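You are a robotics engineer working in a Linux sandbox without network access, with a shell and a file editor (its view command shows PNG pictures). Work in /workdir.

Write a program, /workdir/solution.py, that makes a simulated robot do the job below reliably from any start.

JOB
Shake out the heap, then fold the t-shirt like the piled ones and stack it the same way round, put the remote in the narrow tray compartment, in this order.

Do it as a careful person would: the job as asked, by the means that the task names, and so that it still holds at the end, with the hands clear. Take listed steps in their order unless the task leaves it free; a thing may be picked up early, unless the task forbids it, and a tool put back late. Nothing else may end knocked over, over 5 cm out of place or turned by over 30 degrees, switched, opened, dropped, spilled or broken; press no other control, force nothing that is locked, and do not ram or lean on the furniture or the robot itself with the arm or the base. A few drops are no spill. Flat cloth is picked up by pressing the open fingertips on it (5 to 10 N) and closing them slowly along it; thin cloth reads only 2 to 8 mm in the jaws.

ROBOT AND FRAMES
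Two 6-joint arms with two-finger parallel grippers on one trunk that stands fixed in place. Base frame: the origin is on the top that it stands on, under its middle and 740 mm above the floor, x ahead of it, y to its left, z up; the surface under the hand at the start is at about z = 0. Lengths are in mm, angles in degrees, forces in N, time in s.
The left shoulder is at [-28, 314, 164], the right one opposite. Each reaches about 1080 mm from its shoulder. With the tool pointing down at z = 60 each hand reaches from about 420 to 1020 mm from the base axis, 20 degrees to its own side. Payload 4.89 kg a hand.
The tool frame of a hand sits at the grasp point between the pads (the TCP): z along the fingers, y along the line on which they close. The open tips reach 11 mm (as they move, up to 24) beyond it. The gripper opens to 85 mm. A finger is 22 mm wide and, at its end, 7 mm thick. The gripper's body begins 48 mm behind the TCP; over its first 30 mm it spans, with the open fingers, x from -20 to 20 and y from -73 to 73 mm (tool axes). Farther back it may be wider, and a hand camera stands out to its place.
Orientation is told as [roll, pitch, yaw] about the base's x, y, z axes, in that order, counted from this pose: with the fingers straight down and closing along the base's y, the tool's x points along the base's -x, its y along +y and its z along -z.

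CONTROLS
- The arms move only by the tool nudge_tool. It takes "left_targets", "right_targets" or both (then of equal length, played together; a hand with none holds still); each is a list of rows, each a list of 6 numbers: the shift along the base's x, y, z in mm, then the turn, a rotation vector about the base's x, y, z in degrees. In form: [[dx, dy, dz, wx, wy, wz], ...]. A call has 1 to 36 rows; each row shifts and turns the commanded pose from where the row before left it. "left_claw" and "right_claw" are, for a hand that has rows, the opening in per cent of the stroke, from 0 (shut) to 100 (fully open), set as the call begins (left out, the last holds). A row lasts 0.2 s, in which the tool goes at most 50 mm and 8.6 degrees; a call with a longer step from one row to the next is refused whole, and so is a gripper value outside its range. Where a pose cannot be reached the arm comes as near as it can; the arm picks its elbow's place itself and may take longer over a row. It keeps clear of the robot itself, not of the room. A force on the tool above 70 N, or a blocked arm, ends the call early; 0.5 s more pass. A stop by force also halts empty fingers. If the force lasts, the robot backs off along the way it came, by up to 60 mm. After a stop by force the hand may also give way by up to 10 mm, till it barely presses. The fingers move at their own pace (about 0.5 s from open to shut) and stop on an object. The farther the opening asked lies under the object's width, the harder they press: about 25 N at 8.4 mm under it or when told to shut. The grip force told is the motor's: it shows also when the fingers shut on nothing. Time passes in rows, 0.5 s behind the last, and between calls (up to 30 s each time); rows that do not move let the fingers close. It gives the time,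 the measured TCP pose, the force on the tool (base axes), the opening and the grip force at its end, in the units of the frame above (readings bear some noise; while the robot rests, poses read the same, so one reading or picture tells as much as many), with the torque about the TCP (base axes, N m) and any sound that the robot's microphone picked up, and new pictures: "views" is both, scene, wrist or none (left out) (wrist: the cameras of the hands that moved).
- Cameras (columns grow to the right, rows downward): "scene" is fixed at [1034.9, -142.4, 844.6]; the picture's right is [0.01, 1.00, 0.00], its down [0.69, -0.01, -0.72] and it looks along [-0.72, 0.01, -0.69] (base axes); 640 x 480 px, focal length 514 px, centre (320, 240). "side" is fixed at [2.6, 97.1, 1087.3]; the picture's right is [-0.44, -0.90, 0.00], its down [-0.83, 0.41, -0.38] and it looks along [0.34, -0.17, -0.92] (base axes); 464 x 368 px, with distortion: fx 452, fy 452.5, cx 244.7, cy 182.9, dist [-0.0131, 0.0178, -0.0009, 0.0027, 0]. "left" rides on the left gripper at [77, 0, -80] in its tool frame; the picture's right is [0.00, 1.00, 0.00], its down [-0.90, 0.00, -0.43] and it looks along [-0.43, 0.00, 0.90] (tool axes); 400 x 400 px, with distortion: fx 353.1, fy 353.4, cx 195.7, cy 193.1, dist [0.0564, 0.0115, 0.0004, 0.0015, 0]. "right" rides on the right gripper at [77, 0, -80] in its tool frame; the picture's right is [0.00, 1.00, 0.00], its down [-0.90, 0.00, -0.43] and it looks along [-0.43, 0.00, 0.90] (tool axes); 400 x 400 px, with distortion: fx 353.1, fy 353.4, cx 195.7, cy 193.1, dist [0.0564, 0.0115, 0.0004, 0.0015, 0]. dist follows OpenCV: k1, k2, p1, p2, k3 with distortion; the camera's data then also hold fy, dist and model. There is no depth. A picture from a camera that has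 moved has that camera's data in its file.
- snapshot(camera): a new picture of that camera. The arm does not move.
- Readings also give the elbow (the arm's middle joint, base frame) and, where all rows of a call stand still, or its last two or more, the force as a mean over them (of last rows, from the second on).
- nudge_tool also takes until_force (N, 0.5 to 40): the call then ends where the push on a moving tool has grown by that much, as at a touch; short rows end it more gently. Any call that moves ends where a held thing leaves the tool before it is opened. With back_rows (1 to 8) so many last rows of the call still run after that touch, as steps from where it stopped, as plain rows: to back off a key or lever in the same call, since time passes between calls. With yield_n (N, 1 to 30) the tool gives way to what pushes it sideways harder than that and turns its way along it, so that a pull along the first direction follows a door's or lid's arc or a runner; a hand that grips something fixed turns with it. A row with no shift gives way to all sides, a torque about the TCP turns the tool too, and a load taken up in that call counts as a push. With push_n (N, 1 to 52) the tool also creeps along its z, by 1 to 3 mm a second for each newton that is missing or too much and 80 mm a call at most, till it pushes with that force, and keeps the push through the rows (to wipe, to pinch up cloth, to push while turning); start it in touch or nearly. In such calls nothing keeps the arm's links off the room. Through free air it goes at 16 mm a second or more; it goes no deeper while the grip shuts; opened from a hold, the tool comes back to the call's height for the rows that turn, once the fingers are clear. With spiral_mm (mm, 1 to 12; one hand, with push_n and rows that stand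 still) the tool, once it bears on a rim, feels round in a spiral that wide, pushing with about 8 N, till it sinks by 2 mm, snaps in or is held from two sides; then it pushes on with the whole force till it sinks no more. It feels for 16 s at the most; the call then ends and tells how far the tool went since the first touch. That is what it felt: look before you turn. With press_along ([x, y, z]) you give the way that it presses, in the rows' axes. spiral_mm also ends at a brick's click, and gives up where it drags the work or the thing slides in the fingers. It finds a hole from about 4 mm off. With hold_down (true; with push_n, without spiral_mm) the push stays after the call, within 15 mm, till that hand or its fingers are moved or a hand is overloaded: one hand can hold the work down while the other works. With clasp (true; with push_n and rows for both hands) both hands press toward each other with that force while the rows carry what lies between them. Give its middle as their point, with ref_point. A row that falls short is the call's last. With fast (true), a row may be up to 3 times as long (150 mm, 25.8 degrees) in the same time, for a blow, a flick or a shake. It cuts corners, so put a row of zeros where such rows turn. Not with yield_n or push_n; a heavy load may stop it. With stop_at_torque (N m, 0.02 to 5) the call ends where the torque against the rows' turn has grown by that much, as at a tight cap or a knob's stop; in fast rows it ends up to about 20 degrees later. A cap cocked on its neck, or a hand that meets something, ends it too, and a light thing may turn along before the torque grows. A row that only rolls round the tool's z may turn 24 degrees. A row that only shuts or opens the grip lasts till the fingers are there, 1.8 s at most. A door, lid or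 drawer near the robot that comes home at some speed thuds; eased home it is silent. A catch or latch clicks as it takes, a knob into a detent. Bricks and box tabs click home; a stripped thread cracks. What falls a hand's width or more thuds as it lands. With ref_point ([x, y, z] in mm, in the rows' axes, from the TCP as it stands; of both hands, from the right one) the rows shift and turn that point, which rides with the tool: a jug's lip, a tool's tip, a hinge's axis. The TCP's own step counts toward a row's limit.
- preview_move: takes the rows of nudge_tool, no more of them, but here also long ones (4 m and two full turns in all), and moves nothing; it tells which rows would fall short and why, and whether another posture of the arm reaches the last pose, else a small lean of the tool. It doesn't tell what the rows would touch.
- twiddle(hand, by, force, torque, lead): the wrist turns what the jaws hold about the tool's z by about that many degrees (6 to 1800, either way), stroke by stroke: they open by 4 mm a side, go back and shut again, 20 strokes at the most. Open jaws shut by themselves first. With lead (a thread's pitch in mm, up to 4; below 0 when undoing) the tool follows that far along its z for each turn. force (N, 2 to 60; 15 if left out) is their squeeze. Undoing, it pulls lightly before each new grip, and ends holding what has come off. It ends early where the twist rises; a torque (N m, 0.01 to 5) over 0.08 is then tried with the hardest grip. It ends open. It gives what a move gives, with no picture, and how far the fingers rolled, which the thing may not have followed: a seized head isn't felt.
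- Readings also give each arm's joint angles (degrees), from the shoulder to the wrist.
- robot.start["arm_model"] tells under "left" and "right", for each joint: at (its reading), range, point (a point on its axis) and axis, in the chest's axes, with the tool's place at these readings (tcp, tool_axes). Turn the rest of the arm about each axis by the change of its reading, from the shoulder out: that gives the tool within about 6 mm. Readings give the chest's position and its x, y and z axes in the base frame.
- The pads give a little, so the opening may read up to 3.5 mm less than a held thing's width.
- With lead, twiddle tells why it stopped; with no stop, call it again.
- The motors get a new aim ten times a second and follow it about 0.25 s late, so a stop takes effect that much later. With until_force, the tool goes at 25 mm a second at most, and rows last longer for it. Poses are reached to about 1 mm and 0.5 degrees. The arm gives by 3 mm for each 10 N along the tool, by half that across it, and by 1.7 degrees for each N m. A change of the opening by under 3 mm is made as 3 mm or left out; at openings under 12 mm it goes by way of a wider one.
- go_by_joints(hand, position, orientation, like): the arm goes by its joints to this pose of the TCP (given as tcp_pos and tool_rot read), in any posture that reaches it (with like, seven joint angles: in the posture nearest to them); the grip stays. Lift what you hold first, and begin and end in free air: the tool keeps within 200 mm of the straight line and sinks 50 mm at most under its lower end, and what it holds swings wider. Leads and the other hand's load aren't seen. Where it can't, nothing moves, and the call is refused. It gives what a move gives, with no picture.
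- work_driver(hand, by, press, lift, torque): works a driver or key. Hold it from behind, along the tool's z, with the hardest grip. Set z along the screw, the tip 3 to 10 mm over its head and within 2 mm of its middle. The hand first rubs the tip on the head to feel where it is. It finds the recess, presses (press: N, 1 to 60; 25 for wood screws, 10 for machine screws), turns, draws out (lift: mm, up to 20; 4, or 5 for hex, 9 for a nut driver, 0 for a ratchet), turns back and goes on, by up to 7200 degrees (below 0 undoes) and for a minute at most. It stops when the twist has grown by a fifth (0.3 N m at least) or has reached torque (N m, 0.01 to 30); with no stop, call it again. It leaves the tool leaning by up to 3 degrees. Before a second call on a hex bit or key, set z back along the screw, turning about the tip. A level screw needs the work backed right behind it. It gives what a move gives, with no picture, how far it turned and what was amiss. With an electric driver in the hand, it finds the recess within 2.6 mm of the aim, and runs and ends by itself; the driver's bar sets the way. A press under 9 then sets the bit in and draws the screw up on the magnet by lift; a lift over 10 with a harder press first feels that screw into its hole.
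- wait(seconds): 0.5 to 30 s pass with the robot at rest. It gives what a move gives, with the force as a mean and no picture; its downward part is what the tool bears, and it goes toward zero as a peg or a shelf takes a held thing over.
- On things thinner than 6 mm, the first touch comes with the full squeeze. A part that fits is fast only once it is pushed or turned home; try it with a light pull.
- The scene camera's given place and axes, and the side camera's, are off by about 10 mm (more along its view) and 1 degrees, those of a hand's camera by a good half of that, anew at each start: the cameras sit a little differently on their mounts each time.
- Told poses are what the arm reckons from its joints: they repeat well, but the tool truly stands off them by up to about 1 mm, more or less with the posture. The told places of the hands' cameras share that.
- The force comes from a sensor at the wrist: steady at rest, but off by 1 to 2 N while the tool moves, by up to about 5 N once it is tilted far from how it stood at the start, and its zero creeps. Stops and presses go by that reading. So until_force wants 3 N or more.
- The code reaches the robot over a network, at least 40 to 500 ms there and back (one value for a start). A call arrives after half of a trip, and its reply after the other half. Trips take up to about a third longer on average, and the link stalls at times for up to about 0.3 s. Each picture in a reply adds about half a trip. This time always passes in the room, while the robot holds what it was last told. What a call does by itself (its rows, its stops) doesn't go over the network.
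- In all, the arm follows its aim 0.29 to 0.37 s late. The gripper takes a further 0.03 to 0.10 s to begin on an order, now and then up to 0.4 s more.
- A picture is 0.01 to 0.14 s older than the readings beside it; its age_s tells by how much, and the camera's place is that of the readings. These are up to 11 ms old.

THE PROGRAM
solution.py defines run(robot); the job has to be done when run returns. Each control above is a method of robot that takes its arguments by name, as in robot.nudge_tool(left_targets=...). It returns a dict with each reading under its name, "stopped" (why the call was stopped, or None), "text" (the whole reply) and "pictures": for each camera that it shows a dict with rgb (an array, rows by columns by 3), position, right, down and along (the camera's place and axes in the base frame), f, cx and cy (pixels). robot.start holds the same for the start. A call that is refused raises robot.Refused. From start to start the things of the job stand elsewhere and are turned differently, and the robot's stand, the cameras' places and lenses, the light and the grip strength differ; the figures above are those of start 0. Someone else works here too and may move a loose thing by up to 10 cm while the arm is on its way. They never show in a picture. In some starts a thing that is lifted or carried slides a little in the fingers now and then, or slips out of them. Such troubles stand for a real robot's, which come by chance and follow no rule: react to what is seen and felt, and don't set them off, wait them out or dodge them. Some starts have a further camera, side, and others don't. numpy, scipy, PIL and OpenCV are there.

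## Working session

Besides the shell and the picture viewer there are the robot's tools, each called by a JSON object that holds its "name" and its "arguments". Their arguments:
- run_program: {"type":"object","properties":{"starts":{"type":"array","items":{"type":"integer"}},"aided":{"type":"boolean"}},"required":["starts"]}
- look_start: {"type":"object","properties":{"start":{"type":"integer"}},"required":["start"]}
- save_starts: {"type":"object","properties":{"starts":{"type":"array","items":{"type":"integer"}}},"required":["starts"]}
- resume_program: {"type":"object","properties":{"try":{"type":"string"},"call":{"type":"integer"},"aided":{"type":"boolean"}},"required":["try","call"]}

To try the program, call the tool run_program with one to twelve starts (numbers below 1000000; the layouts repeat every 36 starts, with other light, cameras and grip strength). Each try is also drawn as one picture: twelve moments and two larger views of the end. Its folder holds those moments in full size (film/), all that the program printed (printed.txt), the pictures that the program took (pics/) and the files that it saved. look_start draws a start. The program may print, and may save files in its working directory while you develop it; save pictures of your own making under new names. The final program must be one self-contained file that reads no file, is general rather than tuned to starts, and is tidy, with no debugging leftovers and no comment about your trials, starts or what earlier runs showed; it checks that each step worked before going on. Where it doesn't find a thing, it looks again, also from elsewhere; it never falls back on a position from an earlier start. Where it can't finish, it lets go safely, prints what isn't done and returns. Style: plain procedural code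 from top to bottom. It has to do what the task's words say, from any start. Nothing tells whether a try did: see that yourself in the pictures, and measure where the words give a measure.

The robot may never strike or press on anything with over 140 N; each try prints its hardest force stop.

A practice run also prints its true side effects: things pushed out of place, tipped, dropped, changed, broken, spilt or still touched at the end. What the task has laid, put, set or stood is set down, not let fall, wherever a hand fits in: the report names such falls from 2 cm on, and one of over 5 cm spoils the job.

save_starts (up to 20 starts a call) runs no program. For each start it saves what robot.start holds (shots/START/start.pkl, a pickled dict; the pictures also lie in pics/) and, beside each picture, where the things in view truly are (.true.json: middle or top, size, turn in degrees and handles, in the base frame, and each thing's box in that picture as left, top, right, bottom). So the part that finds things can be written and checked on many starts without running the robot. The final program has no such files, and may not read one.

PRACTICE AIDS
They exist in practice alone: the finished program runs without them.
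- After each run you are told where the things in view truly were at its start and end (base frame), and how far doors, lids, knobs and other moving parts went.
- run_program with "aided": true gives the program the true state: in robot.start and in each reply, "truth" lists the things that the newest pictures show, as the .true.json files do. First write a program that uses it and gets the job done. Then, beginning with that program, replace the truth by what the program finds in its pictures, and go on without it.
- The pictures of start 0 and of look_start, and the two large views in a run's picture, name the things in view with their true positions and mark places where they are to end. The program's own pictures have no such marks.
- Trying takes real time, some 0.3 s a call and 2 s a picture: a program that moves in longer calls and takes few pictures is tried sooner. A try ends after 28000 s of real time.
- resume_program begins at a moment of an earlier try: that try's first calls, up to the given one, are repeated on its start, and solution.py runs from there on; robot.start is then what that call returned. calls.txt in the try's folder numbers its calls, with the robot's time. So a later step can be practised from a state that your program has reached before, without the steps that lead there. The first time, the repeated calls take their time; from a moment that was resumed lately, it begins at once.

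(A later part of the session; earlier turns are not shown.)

```bash
cd /workdir && cat mk.sh && wc -l p/*.py && cat p/10_head.py p/20_arms.py
```

```text
#!/bin/bash
cd /workdir/p
if [ $# = 0 ]; then set -- [1-8]0_*.py dev.py; fi
if [ "$1" = final ]; then set -- [1-8]0_*.py; fi
cat "$@" > ../solution.py
   60 p/10_head.py
  235 p/20_arms.py
  141 p/30_hands.py
  221 p/40_eyes.py
  185 p/50_shapes.py
  303 p/60_shirt.py
   65 p/70_remote.py
   48 p/80_run.py
  112 p/dev.py
   32 p/e10.py
   35 p/e11.py
   30 p/e12.py
   36 p/e13.py
   28 p/e14.py
   37 p/e15.py
   48 p/e8.py
   22 p/e9.py
 1638 total
"""Shake out a heaped t-shirt, fold it, stack it on the pile, and put the remote in the tray."""
import cv2
import numpy as np
from scipy.optimize import least_squares
from scipy.spatial import cKDTree
from scipy.spatial.transform import Rotation

HANDS = ("left", "right")
SIDE = {"left": 1.0, "right": -1.0}
UP = np.array([0.0, 0.0, 1.0])
FREE = (np.nan, np.nan)
state = {}


class Setback(Exception):
    """A step did not work, and the job has to be taken up again from a fresh look."""


# ---------------------------------------------------------------- plane geometry
# A frame is [x, y, bearing]. In it, u runs along the bearing and v to the left of that.

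def unit(v):
    return v / np.maximum(np.linalg.norm(v, axis=-1, keepdims=True), 1e-9)


def heading(degrees):
    return np.array([np.cos(np.radians(degrees)), np.sin(np.radians(degrees))])


def bearing(v):
    return np.degrees(np.arctan2(v[1], v[0]))


def wrapped(degrees, period=360.0):
    return (degrees + period / 2) % period - period / 2


def local(points, frame):
    return (points - frame[:2]) @ np.c_[heading(frame[2]), heading(frame[2] + 90)]


def placed(uv, frame):
    return frame[:2] + np.asarray(uv, float) @ np.array([heading(frame[2]), heading(frame[2] + 90)])


def box_around(points):
    """The smallest box round the points: a frame at its middle along its longer side, and its size."""
    middle, size, angle = cv2.minAreaRect(points.astype(np.float32))
    return np.r_[middle, angle + 90 * (size[0] < size[1])], np.sort(size)[::-1]


def box_corners(frame, size):
    return placed(np.array([[-1, -1], [1, -1], [1, 1], [-1, 1]]) * size / 2, frame)


def beyond_box(points, frame, size):
    """How far each point lies outside the box."""
    return (np.abs(local(points, frame)) - size / 2).max(axis=-1)


# ---------------------------------------------------------------- the arms
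# A pose is [x, y, z, yaw, lean x, lean y] of the shut fingertips: the tool points down, is turned by
# the yaw, and its wrist then leans toward the vector (lean x, lean y) by that length in degrees.

ARM_FOOT = np.array([60.0, -420.0, 164.0])
UPPER_ARM, FOREARM, WRIST_OFFSET, WRIST_LINK, HAND_LENGTH = 425.0, 392.0, 134.0, 100.0, 242.0
TIP_LENGTH = 24.0
WALL_X, TABLE_FRONT = -222.0, 555.0
CABINET = np.array([(550.0, -640.0, 235.0), (485.0, -720.0, 140.0)])
POLE = np.vstack([np.linspace([0, 0, 80], [-100, 0, 800], 14), [[0, 0, 30], [25, 0, 90], [-60, 0, 80]]])
POLE_RADII = np.r_[np.full(14, 26.0), 52, 35, 40]
LIMBS = [(2, 70), (3, 65), (7, 50), (3, 62), (7, 45), (3, 45), (3, 45), (4, 44), (3, 25), (2, 26), (1, 22), (2, 12)]
RADII = np.repeat([radius for _, radius in LIMBS], [count for count, _ in LIMBS]).astype(float)
LEANS = np.array([(13.0 * (i + j % 2 / 2), 11.3 * j) for i in range(-6, 7) for j in range(-6, 7)])
LEANS = LEANS[np.linalg.norm(LEANS, axis=1) < 67]


def pose_at(xy, z, yaw, lean=FREE):
    return np.array([xy[0], xy[1], z, yaw, lean[0], lean[1]], float)


def swing(lean):
    lean = np.atleast_2d(lean)
    return Rotation.from_rotvec(np.c_[-lean[:, 1], lean[:, 0], np.zeros(len(lean))], degrees=True)


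def tool_axes(poses):
    """The tool's axes (columns, in the base frame) for each pose."""
    poses = np.atleast_2d(poses)
    twist = Rotation.from_rotvec(np.outer(poses[:, 3], UP), degrees=True)
    return (swing(poses[:, 4:]) * twist).as_matrix() * [-1, 1, -1]


def pose_now(hand):
    reading = state["reading"]
    turn = Rotation.from_euler("xyz", reading[hand + "_tool_rot"], degrees=True)
    up = turn.apply(UP)
    lean = unit(up[:2]) * np.degrees(np.arccos(np.clip(up[2], -1, 1)))
    yaw = (swing(lean).inv() * turn).as_rotvec(degrees=True)[0, 2]
    joints = reading[hand + "_joint angles"]
    yaw += 360 * np.round((SIDE[hand] * (joints[6] - joints[0]) - yaw) / 360)
    return np.r_[reading[hand + "_tcp_pos"] - TIP_LENGTH * up, yaw, lean]


def least_gap(a, a_radii, b, b_radii):
    """The least distance between two sets of balls."""
    square = (a * a).sum(-1)[..., :, None] + (b * b).sum(-1)[..., None, :] - 2 * a @ np.swapaxes(b, -1, -2)
    return (np.sqrt(np.maximum(square, 0)) - a_radii[:, None] - b_radii).min(axis=(-1, -2))


def arm_shape(hand, poses):
    """For each pose: the arm as balls, and the room in mm that its limits and the fixtures leave it."""
    poses = np.atleast_2d(poses) * [1, -SIDE[hand], 1, -SIDE[hand], 1, -SIDE[hand]]
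    x, y, z = np.moveaxis(tool_axes(poses), 2, 0)
    tcp = poses[:, :3] - TIP_LENGTH * z
    wrist = tcp - HAND_LENGTH * z
    away = wrist - ARM_FOOT
    radius = np.hypot(away[:, 0], away[:, 1])
    pan = np.arctan2(away[:, 1], away[:, 0]) - np.arcsin(WRIST_OFFSET / np.maximum(radius, WRIST_OFFSET))
    ahead = np.c_[np.cos(pan), np.sin(pan), np.zeros(len(pan))]
    aside = np.cross(UP, ahead)
    out = unit(np.cross(z, aside))
    fore = wrist - WRIST_LINK * out - WRIST_OFFSET * aside
    span = np.linalg.norm(fore - ARM_FOOT, axis=1)
    bend = np.arccos(np.clip((span ** 2 + UPPER_ARM ** 2 - FOREARM ** 2) / (2 * span * UPPER_ARM), -1, 1))
    lift = np.arctan2(fore[:, 2] - ARM_FOOT[2], ((fore - ARM_FOOT) * ahead).sum(1)) + bend
    elbow = ARM_FOOT + UPPER_ARM * (np.cos(lift)[:, None] * ahead + np.sin(lift)[:, None] * UP)
    foot = np.broadcast_to(ARM_FOOT, tcp.shape)
    ends = [(foot - 100 * UP, foot), (foot, foot + 153 * aside), (foot + 138 * aside, elbow + 138 * aside),
            (elbow + 153 * aside, elbow), (elbow + 7 * aside, fore + 7 * aside), (fore, fore + 134 * aside),
            (wrist - 110 * out, wrist), (wrist - 10 * z, tcp - 95 * z),
            (tcp - 58 * z - 55 * y, tcp - 58 * z + 55 * y), (tcp + 55 * x - 110 * z, tcp + 85 * x - 92 * z),
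            (tcp - 52 * x - 100 * z,) * 2, (tcp - 22 * y, tcp + 22 * y)]
    balls = np.concatenate([np.linspace(*pair, count, axis=1) for pair, (count, _) in zip(ends, LIMBS)], axis=1)
    balls *= [1, -SIDE[hand], 1]

    roll = np.degrees(np.arctan2((np.cross(x, out) * z).sum(1), -(x * out).sum(1)))
    roll += 360 * np.round((np.degrees(pan) - poses[:, 3] - roll) / 360)
    limb, size = balls[:, 5:], RADII[5:]
    cabinet = np.maximum(0, (limb - CABINET[:, None, None]) * [-1, 1, 1])
    table = np.maximum(0, limb[:, :-8, ::2] - [TABLE_FRONT, 0])
    room = np.min([
        (limb[..., 0] - size).min(1) - WALL_X + 10,
        (np.linalg.norm(cabinet, axis=3) - size).min((0, 2)),
        (np.linalg.norm(table, axis=2) - size[:-8]).min(1) + 15,
        least_gap(limb, size, POLE, POLE_RADII) + 10,
        least_gap(balls[:, :12], RADII[:12], balls[:, 25:], RADII[25:]),
        least_gap(balls[:, 15:25], RADII[15:25], balls[:, 32:], RADII[32:]) + 10,
        1.5 * (UPPER_ARM + FOREARM + 8 - span), span - 105, radius - 150,
        3 * (177 - np.abs(roll)), 300 * (0.99 - np.abs((z * aside).sum(1)) ** 2)], axis=0)
    return balls, room


def crowding(room):
    """What it costs to leave an arm so little room."""
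    return (np.maximum(0, 55 - room) / 12) ** 2 + 8 * np.maximum(0, 28 - room)


def room_for(paths):
    """The least room left along paths of equal length; a hand without one stays where it is."""
    shapes = {hand: arm_shape(hand, paths.get(hand, pose_now(hand))) for hand in HANDS}
    between = least_gap(shapes["left"][0], RADII, shapes["right"][0], RADII)
    return np.min([between] + [shapes[hand][1] for hand in paths], axis=0)


def best_poses(options, hover=0.0):
    """From {hand: (poses, costs)}, the poses that suit the arms best together, and their cost.
    Each has to leave room also when it is higher by hover."""
    kept = {}
    for hand in HANDS:
        poses, costs = options.get(hand, (pose_now(hand)[None], np.zeros(1)))
        balls, room = arm_shape(hand, poses)
        if hand in options:
            costs = costs + crowding(np.minimum(room, arm_shape(hand, shifted(poses, z=hover))[1]))
        order = np.argsort(costs)[:30]
        kept[hand] = poses[order], balls[order], costs[order]
    gaps = least_gap(kept["left"][1][:, None], RADII, kept["right"][1][None], RADII)
    total = kept["left"][2][:, None] + kept["right"][2] + crowding(gaps)
    pick = dict(zip(HANDS, np.unravel_index(total.argmin(), total.shape)))
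    return {hand: kept[hand][0][pick[hand]] for hand in options}, total.min()


def cheapest_chain(costs, leans):
    """Picks one lean for each key pose, so that the costs and the changes of lean stay low."""
    total, came_from = costs[0], []
    for k in range(1, len(costs)):
        steps = total[:, None] + ((leans[k - 1][:, None] - leans[k][None]) ** 2).sum(2) / 250
        came_from.append(steps.argmin(0))
        total = steps.min(0) + costs[k]
    chain = [total.argmin()]
    for back in came_from[::-1]:
        chain.append(back[chain[-1]])
    return chain[::-1]


def plan(ways, step=45.5, loose=False, starts=None):
    """Rows of poses along each hand's waypoints. Leans are chosen where a waypoint leaves them FREE,
    on the way to such a waypoint, and with loose on the way to all."""
    keys = {hand: [starts[hand] if starts else pose_now(hand)] for hand in ways}
    given = {hand: [True] for hand in ways}
    for k in range(max(map(len, ways.values()))):
        legs = {hand: (keys[hand][-1], way[min(k, len(way) - 1)]) for hand, way in ways.items()}
        length = max(max(np.linalg.norm((b - a)[:3]) / step, np.linalg.norm(np.nan_to_num(b - a)[3:]) / 8)
                     for a, b in legs.values())
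        count = max(1, int(np.ceil(length / 2)))
        if length == 0 and k < max(map(len, ways.values())) - 1 and all(np.isnan(b[4]) for _, b in legs.values()):
            continue
        for hand, (a, b) in legs.items():
            ends = np.where(np.isnan(a), b, a), b
            keys[hand] += list(np.linspace(*ends, count + 1)[1:])
            fixed = not np.isnan(b[4])
            given[hand] += [fixed and not loose and not np.isnan(a[4])] * (count - 1) + [fixed]

    choices, balls, costs = {}, {}, {}
    for hand in ways:
        choices[hand] = [key[None] if fixed else np.c_[np.tile(key[:4], (len(LEANS), 1)), LEANS]
                         for key, fixed in zip(keys[hand], given[hand])]
        cuts = np.cumsum([len(c) for c in choices[hand]])[:-1]
        every = np.vstack(choices[hand])
        shape, room = arm_shape(hand, every)
        low = every[:, 2] < 40
        if low.any():
            room[low] = np.minimum(room[low], arm_shape(hand, shifted(every[low], z=60))[1])
        balls[hand] = np.split(shape, cuts)
        costs[hand] = np.split(crowding(room) + (every[:, 4:] ** 2).sum(1) / 1500, cuts)
    chosen = {hand: [arm_shape(hand, pose_now(hand))[0][0]] * len(keys[next(iter(ways))])
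              for hand in HANDS if hand not in ways}
    for hand in list(ways) * len(ways):
        other = chosen.get(HANDS[hand == "left"])
        extra = [0 if other is None else crowding(least_gap(b, RADII, other[k], RADII))
                 for k, b in enumerate(balls[hand])]
        chain = cheapest_chain([c + e for c, e in zip(costs[hand], extra)], [c[:, 4:] for c in choices[hand]])
        chosen[hand] = [b[i] for b, i in zip(balls[hand], chain)]
        keys[hand] = [c[i] for c, i in zip(choices[hand], chain)]

    paths = {hand: [] for hand in ways}
    for k in range(1, len(keys[next(iter(ways))])):
        legs = {hand: keys[hand][k - 1:k + 1] for hand in ways}
        count = int(np.ceil(max(max(np.linalg.norm((b - a)[:3]) / step, np.linalg.norm(turns_along([a, b])) / 8.2)
                                for a, b in legs.values()) - 0.01))
        for hand, (a, b) in legs.items():
            paths[hand] += list(np.linspace(a, b, max(count, not paths[hand]) + 1)[1:])
    return {hand: np.array(path) for hand, path in paths.items()}


def turns_along(poses):
    axes = Rotation.from_matrix(tool_axes(np.array(poses)))
    return (axes[1:] * axes[:-1].inv()).as_rotvec(degrees=True)


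def play(paths, jaws=None, **options):
    """Runs rows of poses. jaws gives openings in mm."""
    count = len(next(iter(paths.values())))
    for first in range(0, count, 36):
        call = dict(options)
        for hand, path in paths.items():
            poses = np.vstack([pose_now(hand) if first == 0 else path[first - 1], path[first:first + 36]])
            tcp = poses[:, :3] - TIP_LENGTH * tool_axes(poses)[:, :, 2]
            call[hand + "_targets"] = np.c_[np.diff(tcp, axis=0), turns_along(poses)].tolist()
            if first == 0 and hand in (jaws or {}):
                call[hand + "_claw"] = min(100.0, jaws[hand] / 0.85)
                state["shut"][hand] = jaws[hand] == 0
        state["reading"] = state["robot"].nudge_tool(**call)
        if state["reading"]["stopped"]:
            break
    return state["reading"]


def follow(paths, jaws=None, **options):
    """Runs rows of poses if they leave the arms room, and makes sure that the hands got to the end."""
    if room_for(paths).min() < min(12, room_for({hand: pose_now(hand) for hand in paths}).min() - 3):
        raise Setback("the arms have no room for a move")
    reading = play(paths, jaws, **options)
    miss = max(np.linalg.norm(pose_now(hand)[:3] - path[-1, :3]) for hand, path in paths.items())
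    if miss > 12:
        raise Setback("a move fell short: %s" % (reading["stopped"] or "out of reach"))
    return reading


def move(ways, jaws=None, step=45.5, loose=False, **options):
    return follow(plan(ways, step, loose), jaws, **options)


def rest(hands, jaws=None, rows=1, **options):
    return play({hand: np.tile(pose_now(hand), (rows, 1)) for hand in hands}, jaws, **options)


def shifted(pose, xy=(0, 0), z=0.0):
    return pose + np.r_[xy, z, 0, 0, 0]


def opening(hand):
    return state["reading"][hand + "_opening"]
```

```bash
cd /workdir && cat p/30_hands.py p/40_eyes.py
```

```text
# ---------------------------------------------------------------- the hands

PINCH_OPENING = 36.0
PARKED = {"left": pose_at((450, 470), 280, -20, (0, 0)), "right": pose_at((450, -480), 300, 40, (0, 0))}


def holds(hand):
    return state["shut"][hand] and opening(hand) > 1.0


def check_hold(hands):
    if not all(holds(hand) for hand in hands):
        raise Setback("the cloth slipped out of a hand")


def travel(goals, jaws=None, clear=125.0, then=None):
    """Takes empty hands up, across and down to their goals, and on to the poses in then.
    Where they would be in each other's way they go in turn, or by way of their parking places."""
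    best = None
    for order in ("together", "left", "right", "around"):
        ways = {}
        for hand, goal in goals.items():
            here = pose_now(hand)
            risen = pose_at(here, max(clear, here[2]), here[3])
            over = pose_at(goal, max(clear, goal[2]), goal[3]) if goal[2] < clear else goal
            between = {"together": [], hand: [over], "around": [PARKED[hand]]}.get(order, [risen])
            ways[hand] = [risen] + between + [over, goal] + ([then[hand]] if then else [])
        paths = plan(ways, loose=True)
        room = room_for(paths).min()
        if best is None or room > best[0] + 3:
            best = room, paths
        if room > 26:
            break
    return follow(best[1], jaws)


def pinch_options(hand, level, spot, closing, liked_yaw=None):
    """Poses that set the open fingertips on that level at the spot, closing along that bearing."""
    poses, costs = [], []
    yaw_now = pose_now(hand)[3]
    for twist in (0, -15, 15):
        side = heading(closing + twist + 90)
        for tilt in (0, -12, 12, -24, 24, -35, 35, -45, 45):
            height = level + 11 * abs(np.sin(np.radians(tilt))) - 1
            for turn in (-360, -180, 0, 180):
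                yaw = (closing + 90) % 180 + twist + turn
                poses.append(pose_at(spot - 6 * np.sign(tilt) * side, height, yaw, side * tilt))
                turning = abs(yaw - yaw_now) / 180 if liked_yaw is None else ((yaw - liked_yaw) / 70) ** 2
                costs.append(tilt ** 2 / 300 + twist ** 2 / 100 + turning)
    return np.array(poses), np.array(costs)


def pinch_poses(spots, level=0.0):
    """The best poses, and their cost, for pinches at {hand: (spot, closing bearing[, liked yaw])}."""
    return best_poses({hand: pinch_options(hand, level, *spot) for hand, spot in spots.items()}, hover=40)


def press_down(goals, force=7.0):
    """Lowers the hands until each presses with that force or is at its goal."""
    pending = dict(goals)
    for _ in goals:
        rows = max(1 + int(abs(pose_now(hand)[2] - goal[2]) / 3.2) for hand, goal in pending.items())
        paths = {hand: np.linspace(pose_now(hand), goal, rows + 1)[1:] for hand, goal in pending.items()}
        stopped = play(paths, until_force=force)["stopped"] or ""
        pending = {hand: goal for hand, goal in pending.items() if hand not in stopped}
        if not stopped or not pending:
            break


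def pinch(spots, width=PINCH_OPENING, level=0.0):
    """Pinches cloth off a top at that level, and tells whether every hand got hold of it."""
    goals, _ = pinch_poses(spots, level)
    travel({hand: shifted(goal, z=40) for hand, goal in goals.items()}, dict.fromkeys(goals, width), 125 + level,
           {hand: shifted(goal, z=11 + level / 2) for hand, goal in goals.items()})
    pending = goals
    for attempt in range(2):
        if attempt:
            play({hand: shifted(pose_now(hand), z=2)[None] for hand in pending}, dict.fromkeys(pending, width))
        press_down({hand: shifted(goal, z=-1 - attempt) for hand, goal in pending.items()})
        rest(pending, dict.fromkeys(pending, 0.0))
        pending = {hand: goal for hand, goal in pending.items()
                   if not holds(hand) or state["reading"][hand + "_grip_force"] < 12}
        if not pending:
            break
    if all(holds(hand) for hand in goals):
        return True
    release(goals)
    return False


def release(hands, width=26.0, away=(0, 0)):
    """Opens the jaws and draws them out of the cloth, first toward away and then up."""
    rest(hands, dict.fromkeys(hands, width))
    away = np.array(away, float)
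    poses = {hand: pose_now(hand) for hand in hands}
    move({hand: [shifted(pose, 0.7 * away, 14), pose_at(pose[:2] + away, pose[2] + 60, pose[3])]
          for hand, pose in poses.items()})


def hold_now(poses=None):
    """How the two hands stand: their middle, the bearing and distance from right to left, their own yaws."""
    left, right = (poses[hand] if poses else pose_now(hand) for hand in HANDS)
    angle = 90 + wrapped(bearing(left - right) - 90)
    yaws = {"left": left[3] - angle, "right": right[3] - angle}
    return (left + right)[:2] / 2, angle, np.linalg.norm((left - right)[:2]), yaws


def carrying(stations, width=None, step=45.5, starts=None):
    """The paths that carry cloth between the hands through stations (middle, height, bearing from right to left)."""
    _, _, width_now, yaws = hold_now(starts)
    reach = (width or width_now) / 2
    return plan({hand: [pose_at(np.array(middle) + SIDE[hand] * heading(angle) * reach, z, yaws[hand] + angle)
                        for middle, z, angle in stations] for hand in HANDS}, step, starts=starts)


def carry(stations, width=None, step=45.5):
    follow(carrying(stations, width, step))
    check_hold(HANDS)


def pull_taut(most):
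    """Draws the hands apart until the cloth pulls, by most at the most, and eases off again."""
    outward = {hand: SIDE[hand] * heading(hold_now()[1]) for hand in HANDS}
    steps = np.arange(4.0, most / 2 + 4, 4.0)
    play({hand: np.array([shifted(pose_now(hand), step * outward[hand]) for step in steps]) for hand in HANDS},
         until_force=3.0)
    play({hand: shifted(pose_now(hand), -6 * outward[hand])[None] for hand in HANDS})
    check_hold(HANDS)


def shake(hands):
    """Flicks the hanging shirt up and down, along a slant that leaves the arms room."""
    for out in (50, 20, -20, -50):
        flicks = ([(out, 50)] * 2 + [(-0.4 * out, -10)] * 2) * 2 + [(0, 0)] * 2
        paths = {hand: np.array([shifted(pose_now(hand), (dx, 0), dz) for dx, dz in flicks]) for hand in hands}
        if room_for(paths).min() > 20:
            follow(paths, fast=True)
            break
    check_hold(hands)


# ---------------------------------------------------------------- the cameras
# Pictures from the hand cameras are redrawn as maps of a level plane, rows along x and columns along y.

CELL = 2.0
GRID = np.stack(np.meshgrid(np.arange(-60, 700, CELL), np.arange(-760, 580, CELL), indexing="ij"), axis=-1)
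VIEW_HEIGHT = 585.0
WORK_VIEW = ("right", (425, -165))
VIEWS = {"left": [("left", xy) for xy in ((390, 260), (400, 60), (300, 360), (450, 420))],
         "right": [("right", xy) for xy in ((440, -430), (425, -165), (300, -540), (400, -20))]}
PILE_TOP, REMOTE_TOP, TRAY_TOP = 46.0, 25.0, 24.0
REMOTE_SIZE, TRAY_SIZE = np.array([110.0, 40.0]), np.array([350.0, 235.0])
COMPARTMENT_SIZE, COMPARTMENT_OFFSET = np.array([70.0, 220.0]), 135.0


def take_picture(hand, xy, height=VIEW_HEIGHT, yaw=0.0):
    """A picture from above xy, or None if the arm cannot get there. The camera looks straight down."""
    other = HANDS[hand == "left"]
    view = pose_at(np.array(xy) + 26 * heading(yaw), height - 127, yaw, 25 * heading(yaw))
    try:
        travel({hand: view, other: PARKED[other]}, {hand: 85.0})
    except Setback:
        return None
    return dict(rest([hand], views="wrist")["pictures"][hand], hand=hand)


def camera_of(picture, mount=None):
    """The camera's place and axes, corrected for how it sits on its mount."""
    mount = state["mount"][picture["hand"]] if mount is None else mount
    axes = np.c_[picture["right"], picture["down"], picture["along"]]
    return picture["position"] + axes @ mount[:3], axes @ Rotation.from_rotvec(mount[3:], degrees=True).as_matrix()


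def colours_at(picture, points, z):
    """The picture's colours at an array of points on the level z; NaN where it does not show them."""
    place, axes = camera_of(picture)
    rays = (np.dstack([points, np.full(points.shape[:2], z)]) - place) @ axes
    x, y = np.moveaxis(np.clip(rays[..., :2] / np.maximum(rays[..., 2:], 1), -0.9, 0.9), -1, 0)
    k1, k2, p1, p2, k3 = picture.get("dist", np.zeros(5))
    square = x * x + y * y
    radial = 1 + square * (k1 + square * (k2 + square * k3))
    columns = picture["cx"] + picture["f"] * (x * radial + 2 * p1 * x * y + p2 * (square + 2 * x * x))
    rows = picture["cy"] + picture.get("fy", picture["f"]) * (y * radial + 2 * p2 * x * y + p1 * (square + 2 * y * y))
    rgb = cv2.GaussianBlur(np.asarray(picture["rgb"], np.float32), (3, 3), 0.7)
    return cv2.remap(rgb, columns.astype(np.float32), rows.astype(np.float32), cv2.INTER_LINEAR,
                     borderValue=(np.nan,) * 3)


def patches(mask, seeds, colours, least_area):
    """The filled patches of a mask that hold seeds, largest first, each with whether all of it is in view."""
    unseen = cv2.dilate(np.isnan(colours[..., 0]).astype(np.uint8), np.ones((5, 5))) > 0
    clean = cv2.morphologyEx(mask.astype(np.uint8), cv2.MORPH_OPEN, np.ones((2, 2)), anchor=(0, 0))
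    clean = np.roll(clean, (1, 1), axis=(0, 1)) & mask
    found = []
    for contour in sorted(cv2.findContours(clean, cv2.RETR_EXTERNAL, cv2.CHAIN_APPROX_NONE)[0], key=cv2.contourArea)[::-1]:
        if cv2.contourArea(contour) * CELL ** 2 < least_area:
            break
        patch = cv2.drawContours(np.zeros_like(clean), [contour], -1, 1, -1) > 0
        if seeds[patch].mean() > 0.25:
            found.append((patch, not unseen[patch].any()))
    return found


def cloth_patches(picture, z, allowed=True):
    """The patches of teal cloth, each with its white print and whether all of it is in view."""
    colours = colours_at(picture, GRID, z)
    red, green, blue = np.moveaxis(colours, -1, 0)
    teal = (green - red) / (green + red + 20) * (blue > 0.75 * green) * (blue < 1.4 * green) * allowed
    found = []
    for patch, whole in patches(teal > 0.14, teal > 0.24, colours, 2500):
        inner = cv2.erode(patch.astype(np.uint8), np.ones((5, 5))) > 0
        tint = min(1.06, np.median(blue[patch] / green[patch].clip(1)))
        white = inner & (red > 2.2 * np.median(red[patch]) + 10) & (blue > 0.85 * tint * red) & (teal < 0.14)
        found.append((patch, white, whole))
    return found


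def remote_in(picture):
    """The cells of the yellow remote, if all of it shows."""
    colours = colours_at(picture, GRID, REMOTE_TOP / 2)
    red, green, blue = np.moveaxis(colours, -1, 0)
    yellow = (1 - (blue + 3) / (red + 3)) * (green > 0.6 * red) * (red > 35)
    for level in (0.55, 0.49, 0.43):
        for patch, whole in patches(yellow > level, yellow > level + 0.07, colours, 2500):
            hull = cv2.convexHull(np.argwhere(patch)[:, ::-1].astype(np.int32))
            cells = GRID[cv2.fillConvexPoly(np.zeros(patch.shape, np.uint8), hull, 1) > 0]
            if whole and np.abs(box_around(cells)[1] - REMOTE_SIZE - 4).max() < 13:
                return cells
    return None


def pile_in(picture, z=PILE_TOP):
    """The cells of the pile and of the largest blot of its print, if all of the pile shows."""
    for patch, white, whole in sorted(cloth_patches(picture, z), key=lambda found: -found[1].sum()):
        blots = cv2.morphologyEx(white.astype(np.uint8), cv2.MORPH_OPEN, cv2.getStructuringElement(cv2.MORPH_ELLIPSE, (17, 17)))
        count, labels, stats, _ = cv2.connectedComponentsWithStats(blots)
        if whole and count > 1 and patch.sum() > 0.75 * box_around(GRID[patch])[1].prod() / CELL ** 2:
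            return GRID[patch], GRID[labels == 1 + stats[1:, cv2.CC_STAT_AREA].argmax()]
    return None


def stack_in(picture):
    """The cells of the cloth that lies where the pile is, and of its print, in the pile's frame."""
    for patch, white, whole in cloth_patches(picture, PILE_TOP + 12):
        if whole and beyond_box(GRID[patch], state["pile"], state["pile size"]).min() < -50:
            return local(GRID[patch], state["pile"]), local(GRID[white], state["pile"])
    return None


def pile_views():
    return ([("left", state["pile"][:2] + (85, 0))] if "pile" in state else []) + VIEWS["left"]


def search(views, finder, name):
    """Looks from one view after another until the finder has something; gives that and the picture."""
    for view in views * 2:
        picture = take_picture(*view)
        found = None if picture is None else finder(picture)
        if found is not None:
            return found, picture
    raise Setback("the %s is nowhere to be seen" % name)


def landmark_in(picture):
    """A well-defined point for each camera: the middle of the pile's print, or of the remote."""
    if picture["hand"] == "left":
        found = pile_in(picture)
        return None if found is None else np.r_[found[1].mean(0), PILE_TOP]
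    cells = remote_in(picture)
    return None if cells is None else np.r_[cells.mean(0), REMOTE_TOP / 2]


def landmark_misfits(mount, sightings):
    """How far the places of one landmark in several pictures disagree, with the camera mounted so."""
    spots = []
    for picture, ray, z in sightings:
        place, axes = camera_of(picture, mount)
        spots.append(place[:2] + (axes @ ray)[:2] * (z - place[2]) / (axes @ ray)[2])
    return np.r_[(spots - np.mean(spots, axis=0)).ravel() / 0.7, mount / [4, 4, 4, 0.5, 0.5, 0.5]]


def calibrate(hand):
    """Finds how the hand's camera sits on its mount, from views of one landmark from several sides."""
    views = [(570, -80, 30, 70), (570, 0, 40, -150), (570, 0, 40, 150), (570, 80, 30, -70), (410, 80, 10, 10), (400, 0, 10, 0)]
    for _ in range(3):
        mark, _ = search(VIEWS[hand], landmark_in, "pile" if hand == "left" else "remote")
        sightings = []
        for height, yaw, ahead, aside in views:
            xy = placed((ahead, -SIDE[hand] * aside), np.r_[mark[:2], -SIDE[hand] * yaw])
            picture = take_picture(hand, xy, height, -SIDE[hand] * yaw)
            point = None if picture is None else landmark_in(picture)
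            if point is not None:
                place, axes = camera_of(picture)
                sightings.append((picture, (point - place) @ axes, point[2]))
        if len(sightings) >= 4:
            fit = least_squares(landmark_misfits, np.zeros(6), args=(sightings,))
            if np.abs(fit.fun).max() < 5:
                state["mount"][hand] = fit.x
                return


def rim_contrast(picture, frames):
    """For each frame, how much brighter it is just outside a tray lying there than on its rim."""
    edge = np.linspace(-0.42, 0.42, 14)
    ring = np.vstack([np.c_[edge, np.full(14, side / 2)][:, ::order] for side in (-1, 1) for order in (-1, 1)])
    outward = np.trunc(2 * ring)
    inside, outside = (np.log(colours_at(picture, np.array([placed(ring * TRAY_SIZE + step * outward, frame) for frame in frames]),
                                         TRAY_TOP)[..., 0] + 8) for step in (-3, 3))
    return np.nan_to_num(outside - inside).mean(axis=1)


def find_tray():
    """Looks at the tray, and notes where it and its narrow compartment are. Gives the pile's frame and size,
    and the picture. The pile's frame points from its collar to its fold; the print lies toward the fold."""
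    (_, blot), picture = search(pile_views(), pile_in, "pile")
    pile, size = box_around(pile_in(picture, PILE_TOP - 12)[0])
    pile[2] = wrapped(pile[2] + 180 * (local(blot.mean(0), pile)[0] < 0))
    before = state.get("tray", pile)[2]
    tray = np.r_[pile[:2], before + wrapped(pile[2] - before, 90)]
    for reach, count in (((52, 24, 6), (27, 13, 9)), ((4, 4, 1.5), (9, 9, 7))):
        steps = np.stack(np.meshgrid(*map(np.linspace, -np.array(reach), reach, count)), axis=-1).reshape(-1, 3)
        frames = np.c_[placed(steps[:, :2], tray), tray[2] + steps[:, 2]]
        tray = frames[rim_contrast(picture, frames).argmax()]
    free_end = -np.sign(local(pile[:2], tray)[0])
    state.update(tray=tray, compartment=np.r_[placed((free_end * COMPARTMENT_OFFSET, 0), tray), tray[2]])
    return pile, size, picture


def find_pile():
    """Notes how the bare pile lies, and where its print is."""
    state["pile"], state["pile size"], picture = find_tray()
    state["print"] = stack_in(picture)[1]


def look_at_shirt(z=4.0):
    """The loose shirt from above: its cells, its outline, and the area of print that shows."""
    allowed = beyond_box(GRID, state["pile"], state["pile size"]) > 12
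    views = [WORK_VIEW] + VIEWS["right"]
    shirt = None
    for _ in range(len(views)):
        picture = take_picture(*views.pop(0))
        if picture is None:
            continue
        remote = remote_in(picture)
        if remote is not None:
            state["remote"] = box_around(remote)[0]
        shift = (GRID - camera_of(picture)[0][:2]) * PILE_TOP / VIEW_HEIGHT
        found = cloth_patches(picture, z, allowed & (beyond_box(GRID - shift, state["pile"], state["pile size"]) > 12))
        if found:
            patch, white, whole = found[0]
            rim = patch & (cv2.erode(patch.astype(np.uint8), np.ones((3, 3))) == 0)
            again = shirt is not None
            shirt = {"cells": GRID[patch], "outline": GRID[rim], "patch": patch, "print": white.sum() * CELL ** 2}
            if whole or again:
                break
            middle = (shirt["cells"].min(0) + shirt["cells"].max(0)) / 2
            views.insert(0, ("right", np.clip(middle + (50, 0), (330, -520), (460, -20))))
    if shirt is None:
        raise Setback("the shirt is nowhere to be seen")
    return shirt
```

```bash
cd /workdir && cat p/50_shapes.py
```

```text
# ---------------------------------------------------------------- the shirt's shape
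# The shirt's frame has its origin in the middle of the hem and points to the collar.

HALF_WIDTH, LENGTH, SPAN = 157.0, 420.0, 476.0
TAPER = 10.0
EDGES = np.array([(u, side * v) for side in (1, -1) for u, v in np.vstack([
    np.linspace((60, HALF_WIDTH), (225, HALF_WIDTH), 18), np.linspace((386, 122), (409, 64), 10)])])
COLLAR = np.array([(u, side * v) for side in (1, -1) for u, v in ((-15, 76), (-12, 68), (-7, 60), (0, 52), (-4, 45),
                                                                  (-9, 37), (-13, 25), (-15, 10))])
HEM_BEARINGS = {"hem and sleeve": -90, "sleeve and hem": 90}


def find_hem(shirt):
    """The frame in which the outline is most like a hem between two side seams, and how like (up to 1)."""
    coarse = cv2.resize(shirt["patch"].astype(np.float32), None, fx=0.5, fy=0.5, interpolation=cv2.INTER_AREA)
    offsets = np.stack(np.meshgrid(*[np.arange(-60, 61) * 2 * CELL] * 2, indexing="ij"), axis=-1)
    best = -1, None
    expected = HEM_BEARINGS.get(state["last hold"])
    for angle in range(-180, 180, 4) if expected is None else range(expected - 40, expected + 41, 4):
        u, v = np.moveaxis(local(offsets, np.array([0, 0, angle])), -1, 0)
        outside = np.where(u < 125, np.maximum(-u, np.abs(v) - HALF_WIDTH), np.inf)
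        inner, outer = np.abs(outside + 22) < 14, np.abs(outside - 22) < 14
        likeness = cv2.filter2D(coarse, -1, inner / inner.sum() - outer / outer.sum(), borderType=cv2.BORDER_CONSTANT)
        if likeness.max() > best[0]:
            row, column = np.unravel_index(likeness.argmax(), likeness.shape)
            best = likeness.max(), np.r_[GRID[2 * row, 2 * column], angle]
    return best[1], best[0]


def pinchable(shirt):
    """The cells of cloth where open fingers find bare table around them."""
    cells = shirt["cells"]
    free = (cells[:, 0] < TABLE_FRONT - 17) & (cells[:, 0] > 135) & (cells[:, 1] > -660)
    free &= beyond_box(cells, state["tray"], TRAY_SIZE) > 28
    free &= beyond_box(cells, state["remote"], REMOTE_SIZE) > 28
    if not free.any():
        raise Setback("the shirt lies where it cannot be pinched")
    return cells[free]


def corner_spot(cells, worth):
    """A place to pinch, just inside the cell that is worth most."""
    return cells[np.linalg.norm(cells - cells[worth.argmax()], axis=1) < 25].mean(0)


def spot_near(cells, tip):
    return corner_spot(cells, -np.linalg.norm(cells - tip, axis=1))


def hem_spot(cells, frame, side):
    u, v = local(cells, frame).T
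    return corner_spot(cells, side * v - u - 2 * np.maximum(0, u - 110))


def sleeve_spot(cells, frame, side):
    u, v = local(cells, frame).T
    return corner_spot(cells, side * v + 0.1 * u - 2 * np.maximum(0, np.abs(u - 320) - 70))


def sleeve_reach(shirt, frame, side):
    u, v = local(shirt["outline"], frame).T
    return np.max(side * v, where=np.abs(u - 320) < 90, initial=0)


def farthest_ends(cells):
    hull = cv2.convexHull(cells.astype(np.float32))[:, 0]
    lengths = np.linalg.norm(hull[:, None] - hull, axis=2)
    return hull[list(np.unravel_index(lengths.argmax(), lengths.shape))].astype(float)


def find_collar(shirt, frame):
    """The middle between the collar's tips."""
    u, v = local(shirt["outline"], frame).T
    steps = np.stack(np.meshgrid(np.arange(-18, 13, 1.5), np.arange(-45, 46, 1.5)), axis=-1).reshape(-1, 2)
    places = placed(steps + (np.max(u, where=np.abs(v) < 80, initial=0), 0), frame)
    outline = cKDTree(shirt["outline"])
    misfits = [np.minimum(outline.query(places[:, None] + placed(COLLAR, np.r_[0, 0, frame[2] + turn]))[0], 8).mean(axis=1)
               for turn in (-8, -4, 0, 4, 8)]
    return places[np.min(misfits, axis=0).argmin()]


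def collar_frame(collar, angle):
    return np.r_[collar - LENGTH * heading(angle), angle]


def edge_line(shirt, frame, side, begin=70.0, end=375.0):
    """How far from the axis a straight edge on this side lies, at the begin and at the end."""
    u, v = local(shirt["outline"], frame).T
    marks = np.linspace(begin, end, 12)
    reach = np.array([np.max(side * v, where=np.abs(u - mark) < 6, initial=-np.inf) for mark in marks])
    seen = np.isfinite(reach)
    if seen.sum() < 8:
        raise Setback("the shirt has lost its shape")
    return np.polyval(np.polyfit(marks[seen], reach[seen], 1), [begin, end])


def along_seams(shirt, frame):
    """The frame of the flat shirt: from midway between its side seams through its collar."""
    for _ in range(2):
        left, right = (edge_line(shirt, frame, side, 70, 190).mean() for side in (1, -1))
        collar = find_collar(shirt, frame)
        frame = collar_frame(collar, bearing(collar - placed((130, (left - right) / 2), frame)))
    return frame


def along_creases(shirt, frame, sides):
    """The frame of a shirt that is folded on these sides: along the creases, through the collar."""
    for _ in range(2):
        frame = collar_frame(find_collar(shirt, frame), frame[2])
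        slopes = [side * (np.diff(edge_line(shirt, frame, side))[0] - TAPER) / 305 for side in sides]
        frame = collar_frame(placed((LENGTH, 0), frame), frame[2] + np.degrees(np.arctan(np.mean(slopes))))
    return frame


def ready_to_fold(shirt, tries):
    """The shirt's frame if it lies flat and face down with its collar away from the robot, else None.
    The more tries it has taken, the less is asked of it."""
    frame, likeness = find_hem(shirt)
    if likeness < 0.85 or shirt["print"] > 400 or abs(wrapped(frame[2])) > 25:
        return None
    frame = along_seams(shirt, frame)
    misfit = np.percentile(cKDTree(shirt["outline"]).query(placed(EDGES, frame))[0], 88)
    cells = pinchable(shirt)
    hem = max(local(hem_spot(cells, frame, side), frame)[0] for side in (1, -1))
    sleeve = min(sleeve_reach(shirt, frame, side) for side in (1, -1))
    if misfit < 16 + 3 * tries and hem < 50 + 8 * tries and sleeve > 172 - 5 * tries:
        return frame
    return None


def ends_face_down(shirt, left, right):
    """Whether the shirt will lie face down after a hold by these places. What lies behind the hands turns over."""
    turns_over = local(shirt["cells"].mean(0), np.r_[right, bearing(left - right)])[1] > 0
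    return turns_over == (shirt["print"] > 400), turns_over


def open_holds(shirt, frame):
    """The holds for a shirt whose hem shows. The last hold should not turn it over, since that curls the hem."""
    cells = pinchable(shirt)
    found = []
    for side in (1, -1):
        hem, other, sleeve = hem_spot(cells, frame, side), hem_spot(cells, frame, -side), sleeve_spot(cells, frame, side)
        face_down, turns_over = ends_face_down(shirt, hem, other)
        again = state["last hold"] == "hem"
        found.append((hem, other, "hem", 3.5 if not face_down else 2.5 if turns_over or again else 0))
        for left, right, kind in ((hem, sleeve, "hem and sleeve"), (sleeve, hem, "sleeve and hem")):
            more = 1.5 + (not ends_face_down(shirt, left, right)[0]) - sleeve_reach(shirt, frame, side) / SPAN
            found.append((left, right, kind, more))
    return found


def corner_holds(shirt):
    """The holds for a shirt that was laid down half open: what hung lowest is a corner, and
    the sharpest other tip at a side's length from it is most likely the next corner."""
    cells = pinchable(shirt)
    tips = cv2.approxPolyDP(cv2.convexHull(shirt["cells"].astype(np.float32)), 6, True)[:, 0].astype(float)
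    spots = np.array([spot_near(cells, tip) for tip in tips])
    cover = (np.linalg.norm(shirt["cells"] - tips[:, None], axis=2) < 65).sum(1) * CELL ** 2 / (np.pi * 65 ** 2)
    promise = tips[:, 0] / 1700 - cover - np.linalg.norm(spots - tips, axis=1) / 900
    lowest = np.argmax(tips[:, 0] / 500 - cover)
    found = []
    for k, length in enumerate(np.linalg.norm(tips - tips[lowest], axis=1)):
        more = 1 + 10 * (promise.max() - promise[k]) + max(0, 280 - length) / 30 + max(0, length - 370) / 250
        for left, right in ((spots[k], spots[lowest]), (spots[lowest], spots[k])):
            found.append((left, right, "corners", more + 0.4 * (not ends_face_down(shirt, left, right)[0])))
    return found


def possible_holds(shirt):
    """Pairs of places by which two hands may open the shirt further. Each comes as the spots for the left
    and the right hand, what kind of hold it is, and how many more holds it is likely to need."""
    frame, likeness = find_hem(shirt)
    area = len(shirt["cells"]) * CELL ** 2
    if likeness > 0.87 and area > (0.55 if likeness > 0.96 else 0.7) * 2 * HALF_WIDTH * LENGTH:
        return open_holds(shirt, frame)
    if state["last hold"] is not None and area > 0.48 * 2 * HALF_WIDTH * LENGTH:
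        return corner_holds(shirt)
    cells = pinchable(shirt)
    ends = farthest_ends(cells)
    if np.linalg.norm(ends[1] - ends[0]) < 385 or state["last hold"] is not None:
        return []
    first, last = (spot_near(cells, end) for end in ends)
    return [(first, last, "ends", 3), (last, first, "ends", 3)]
```

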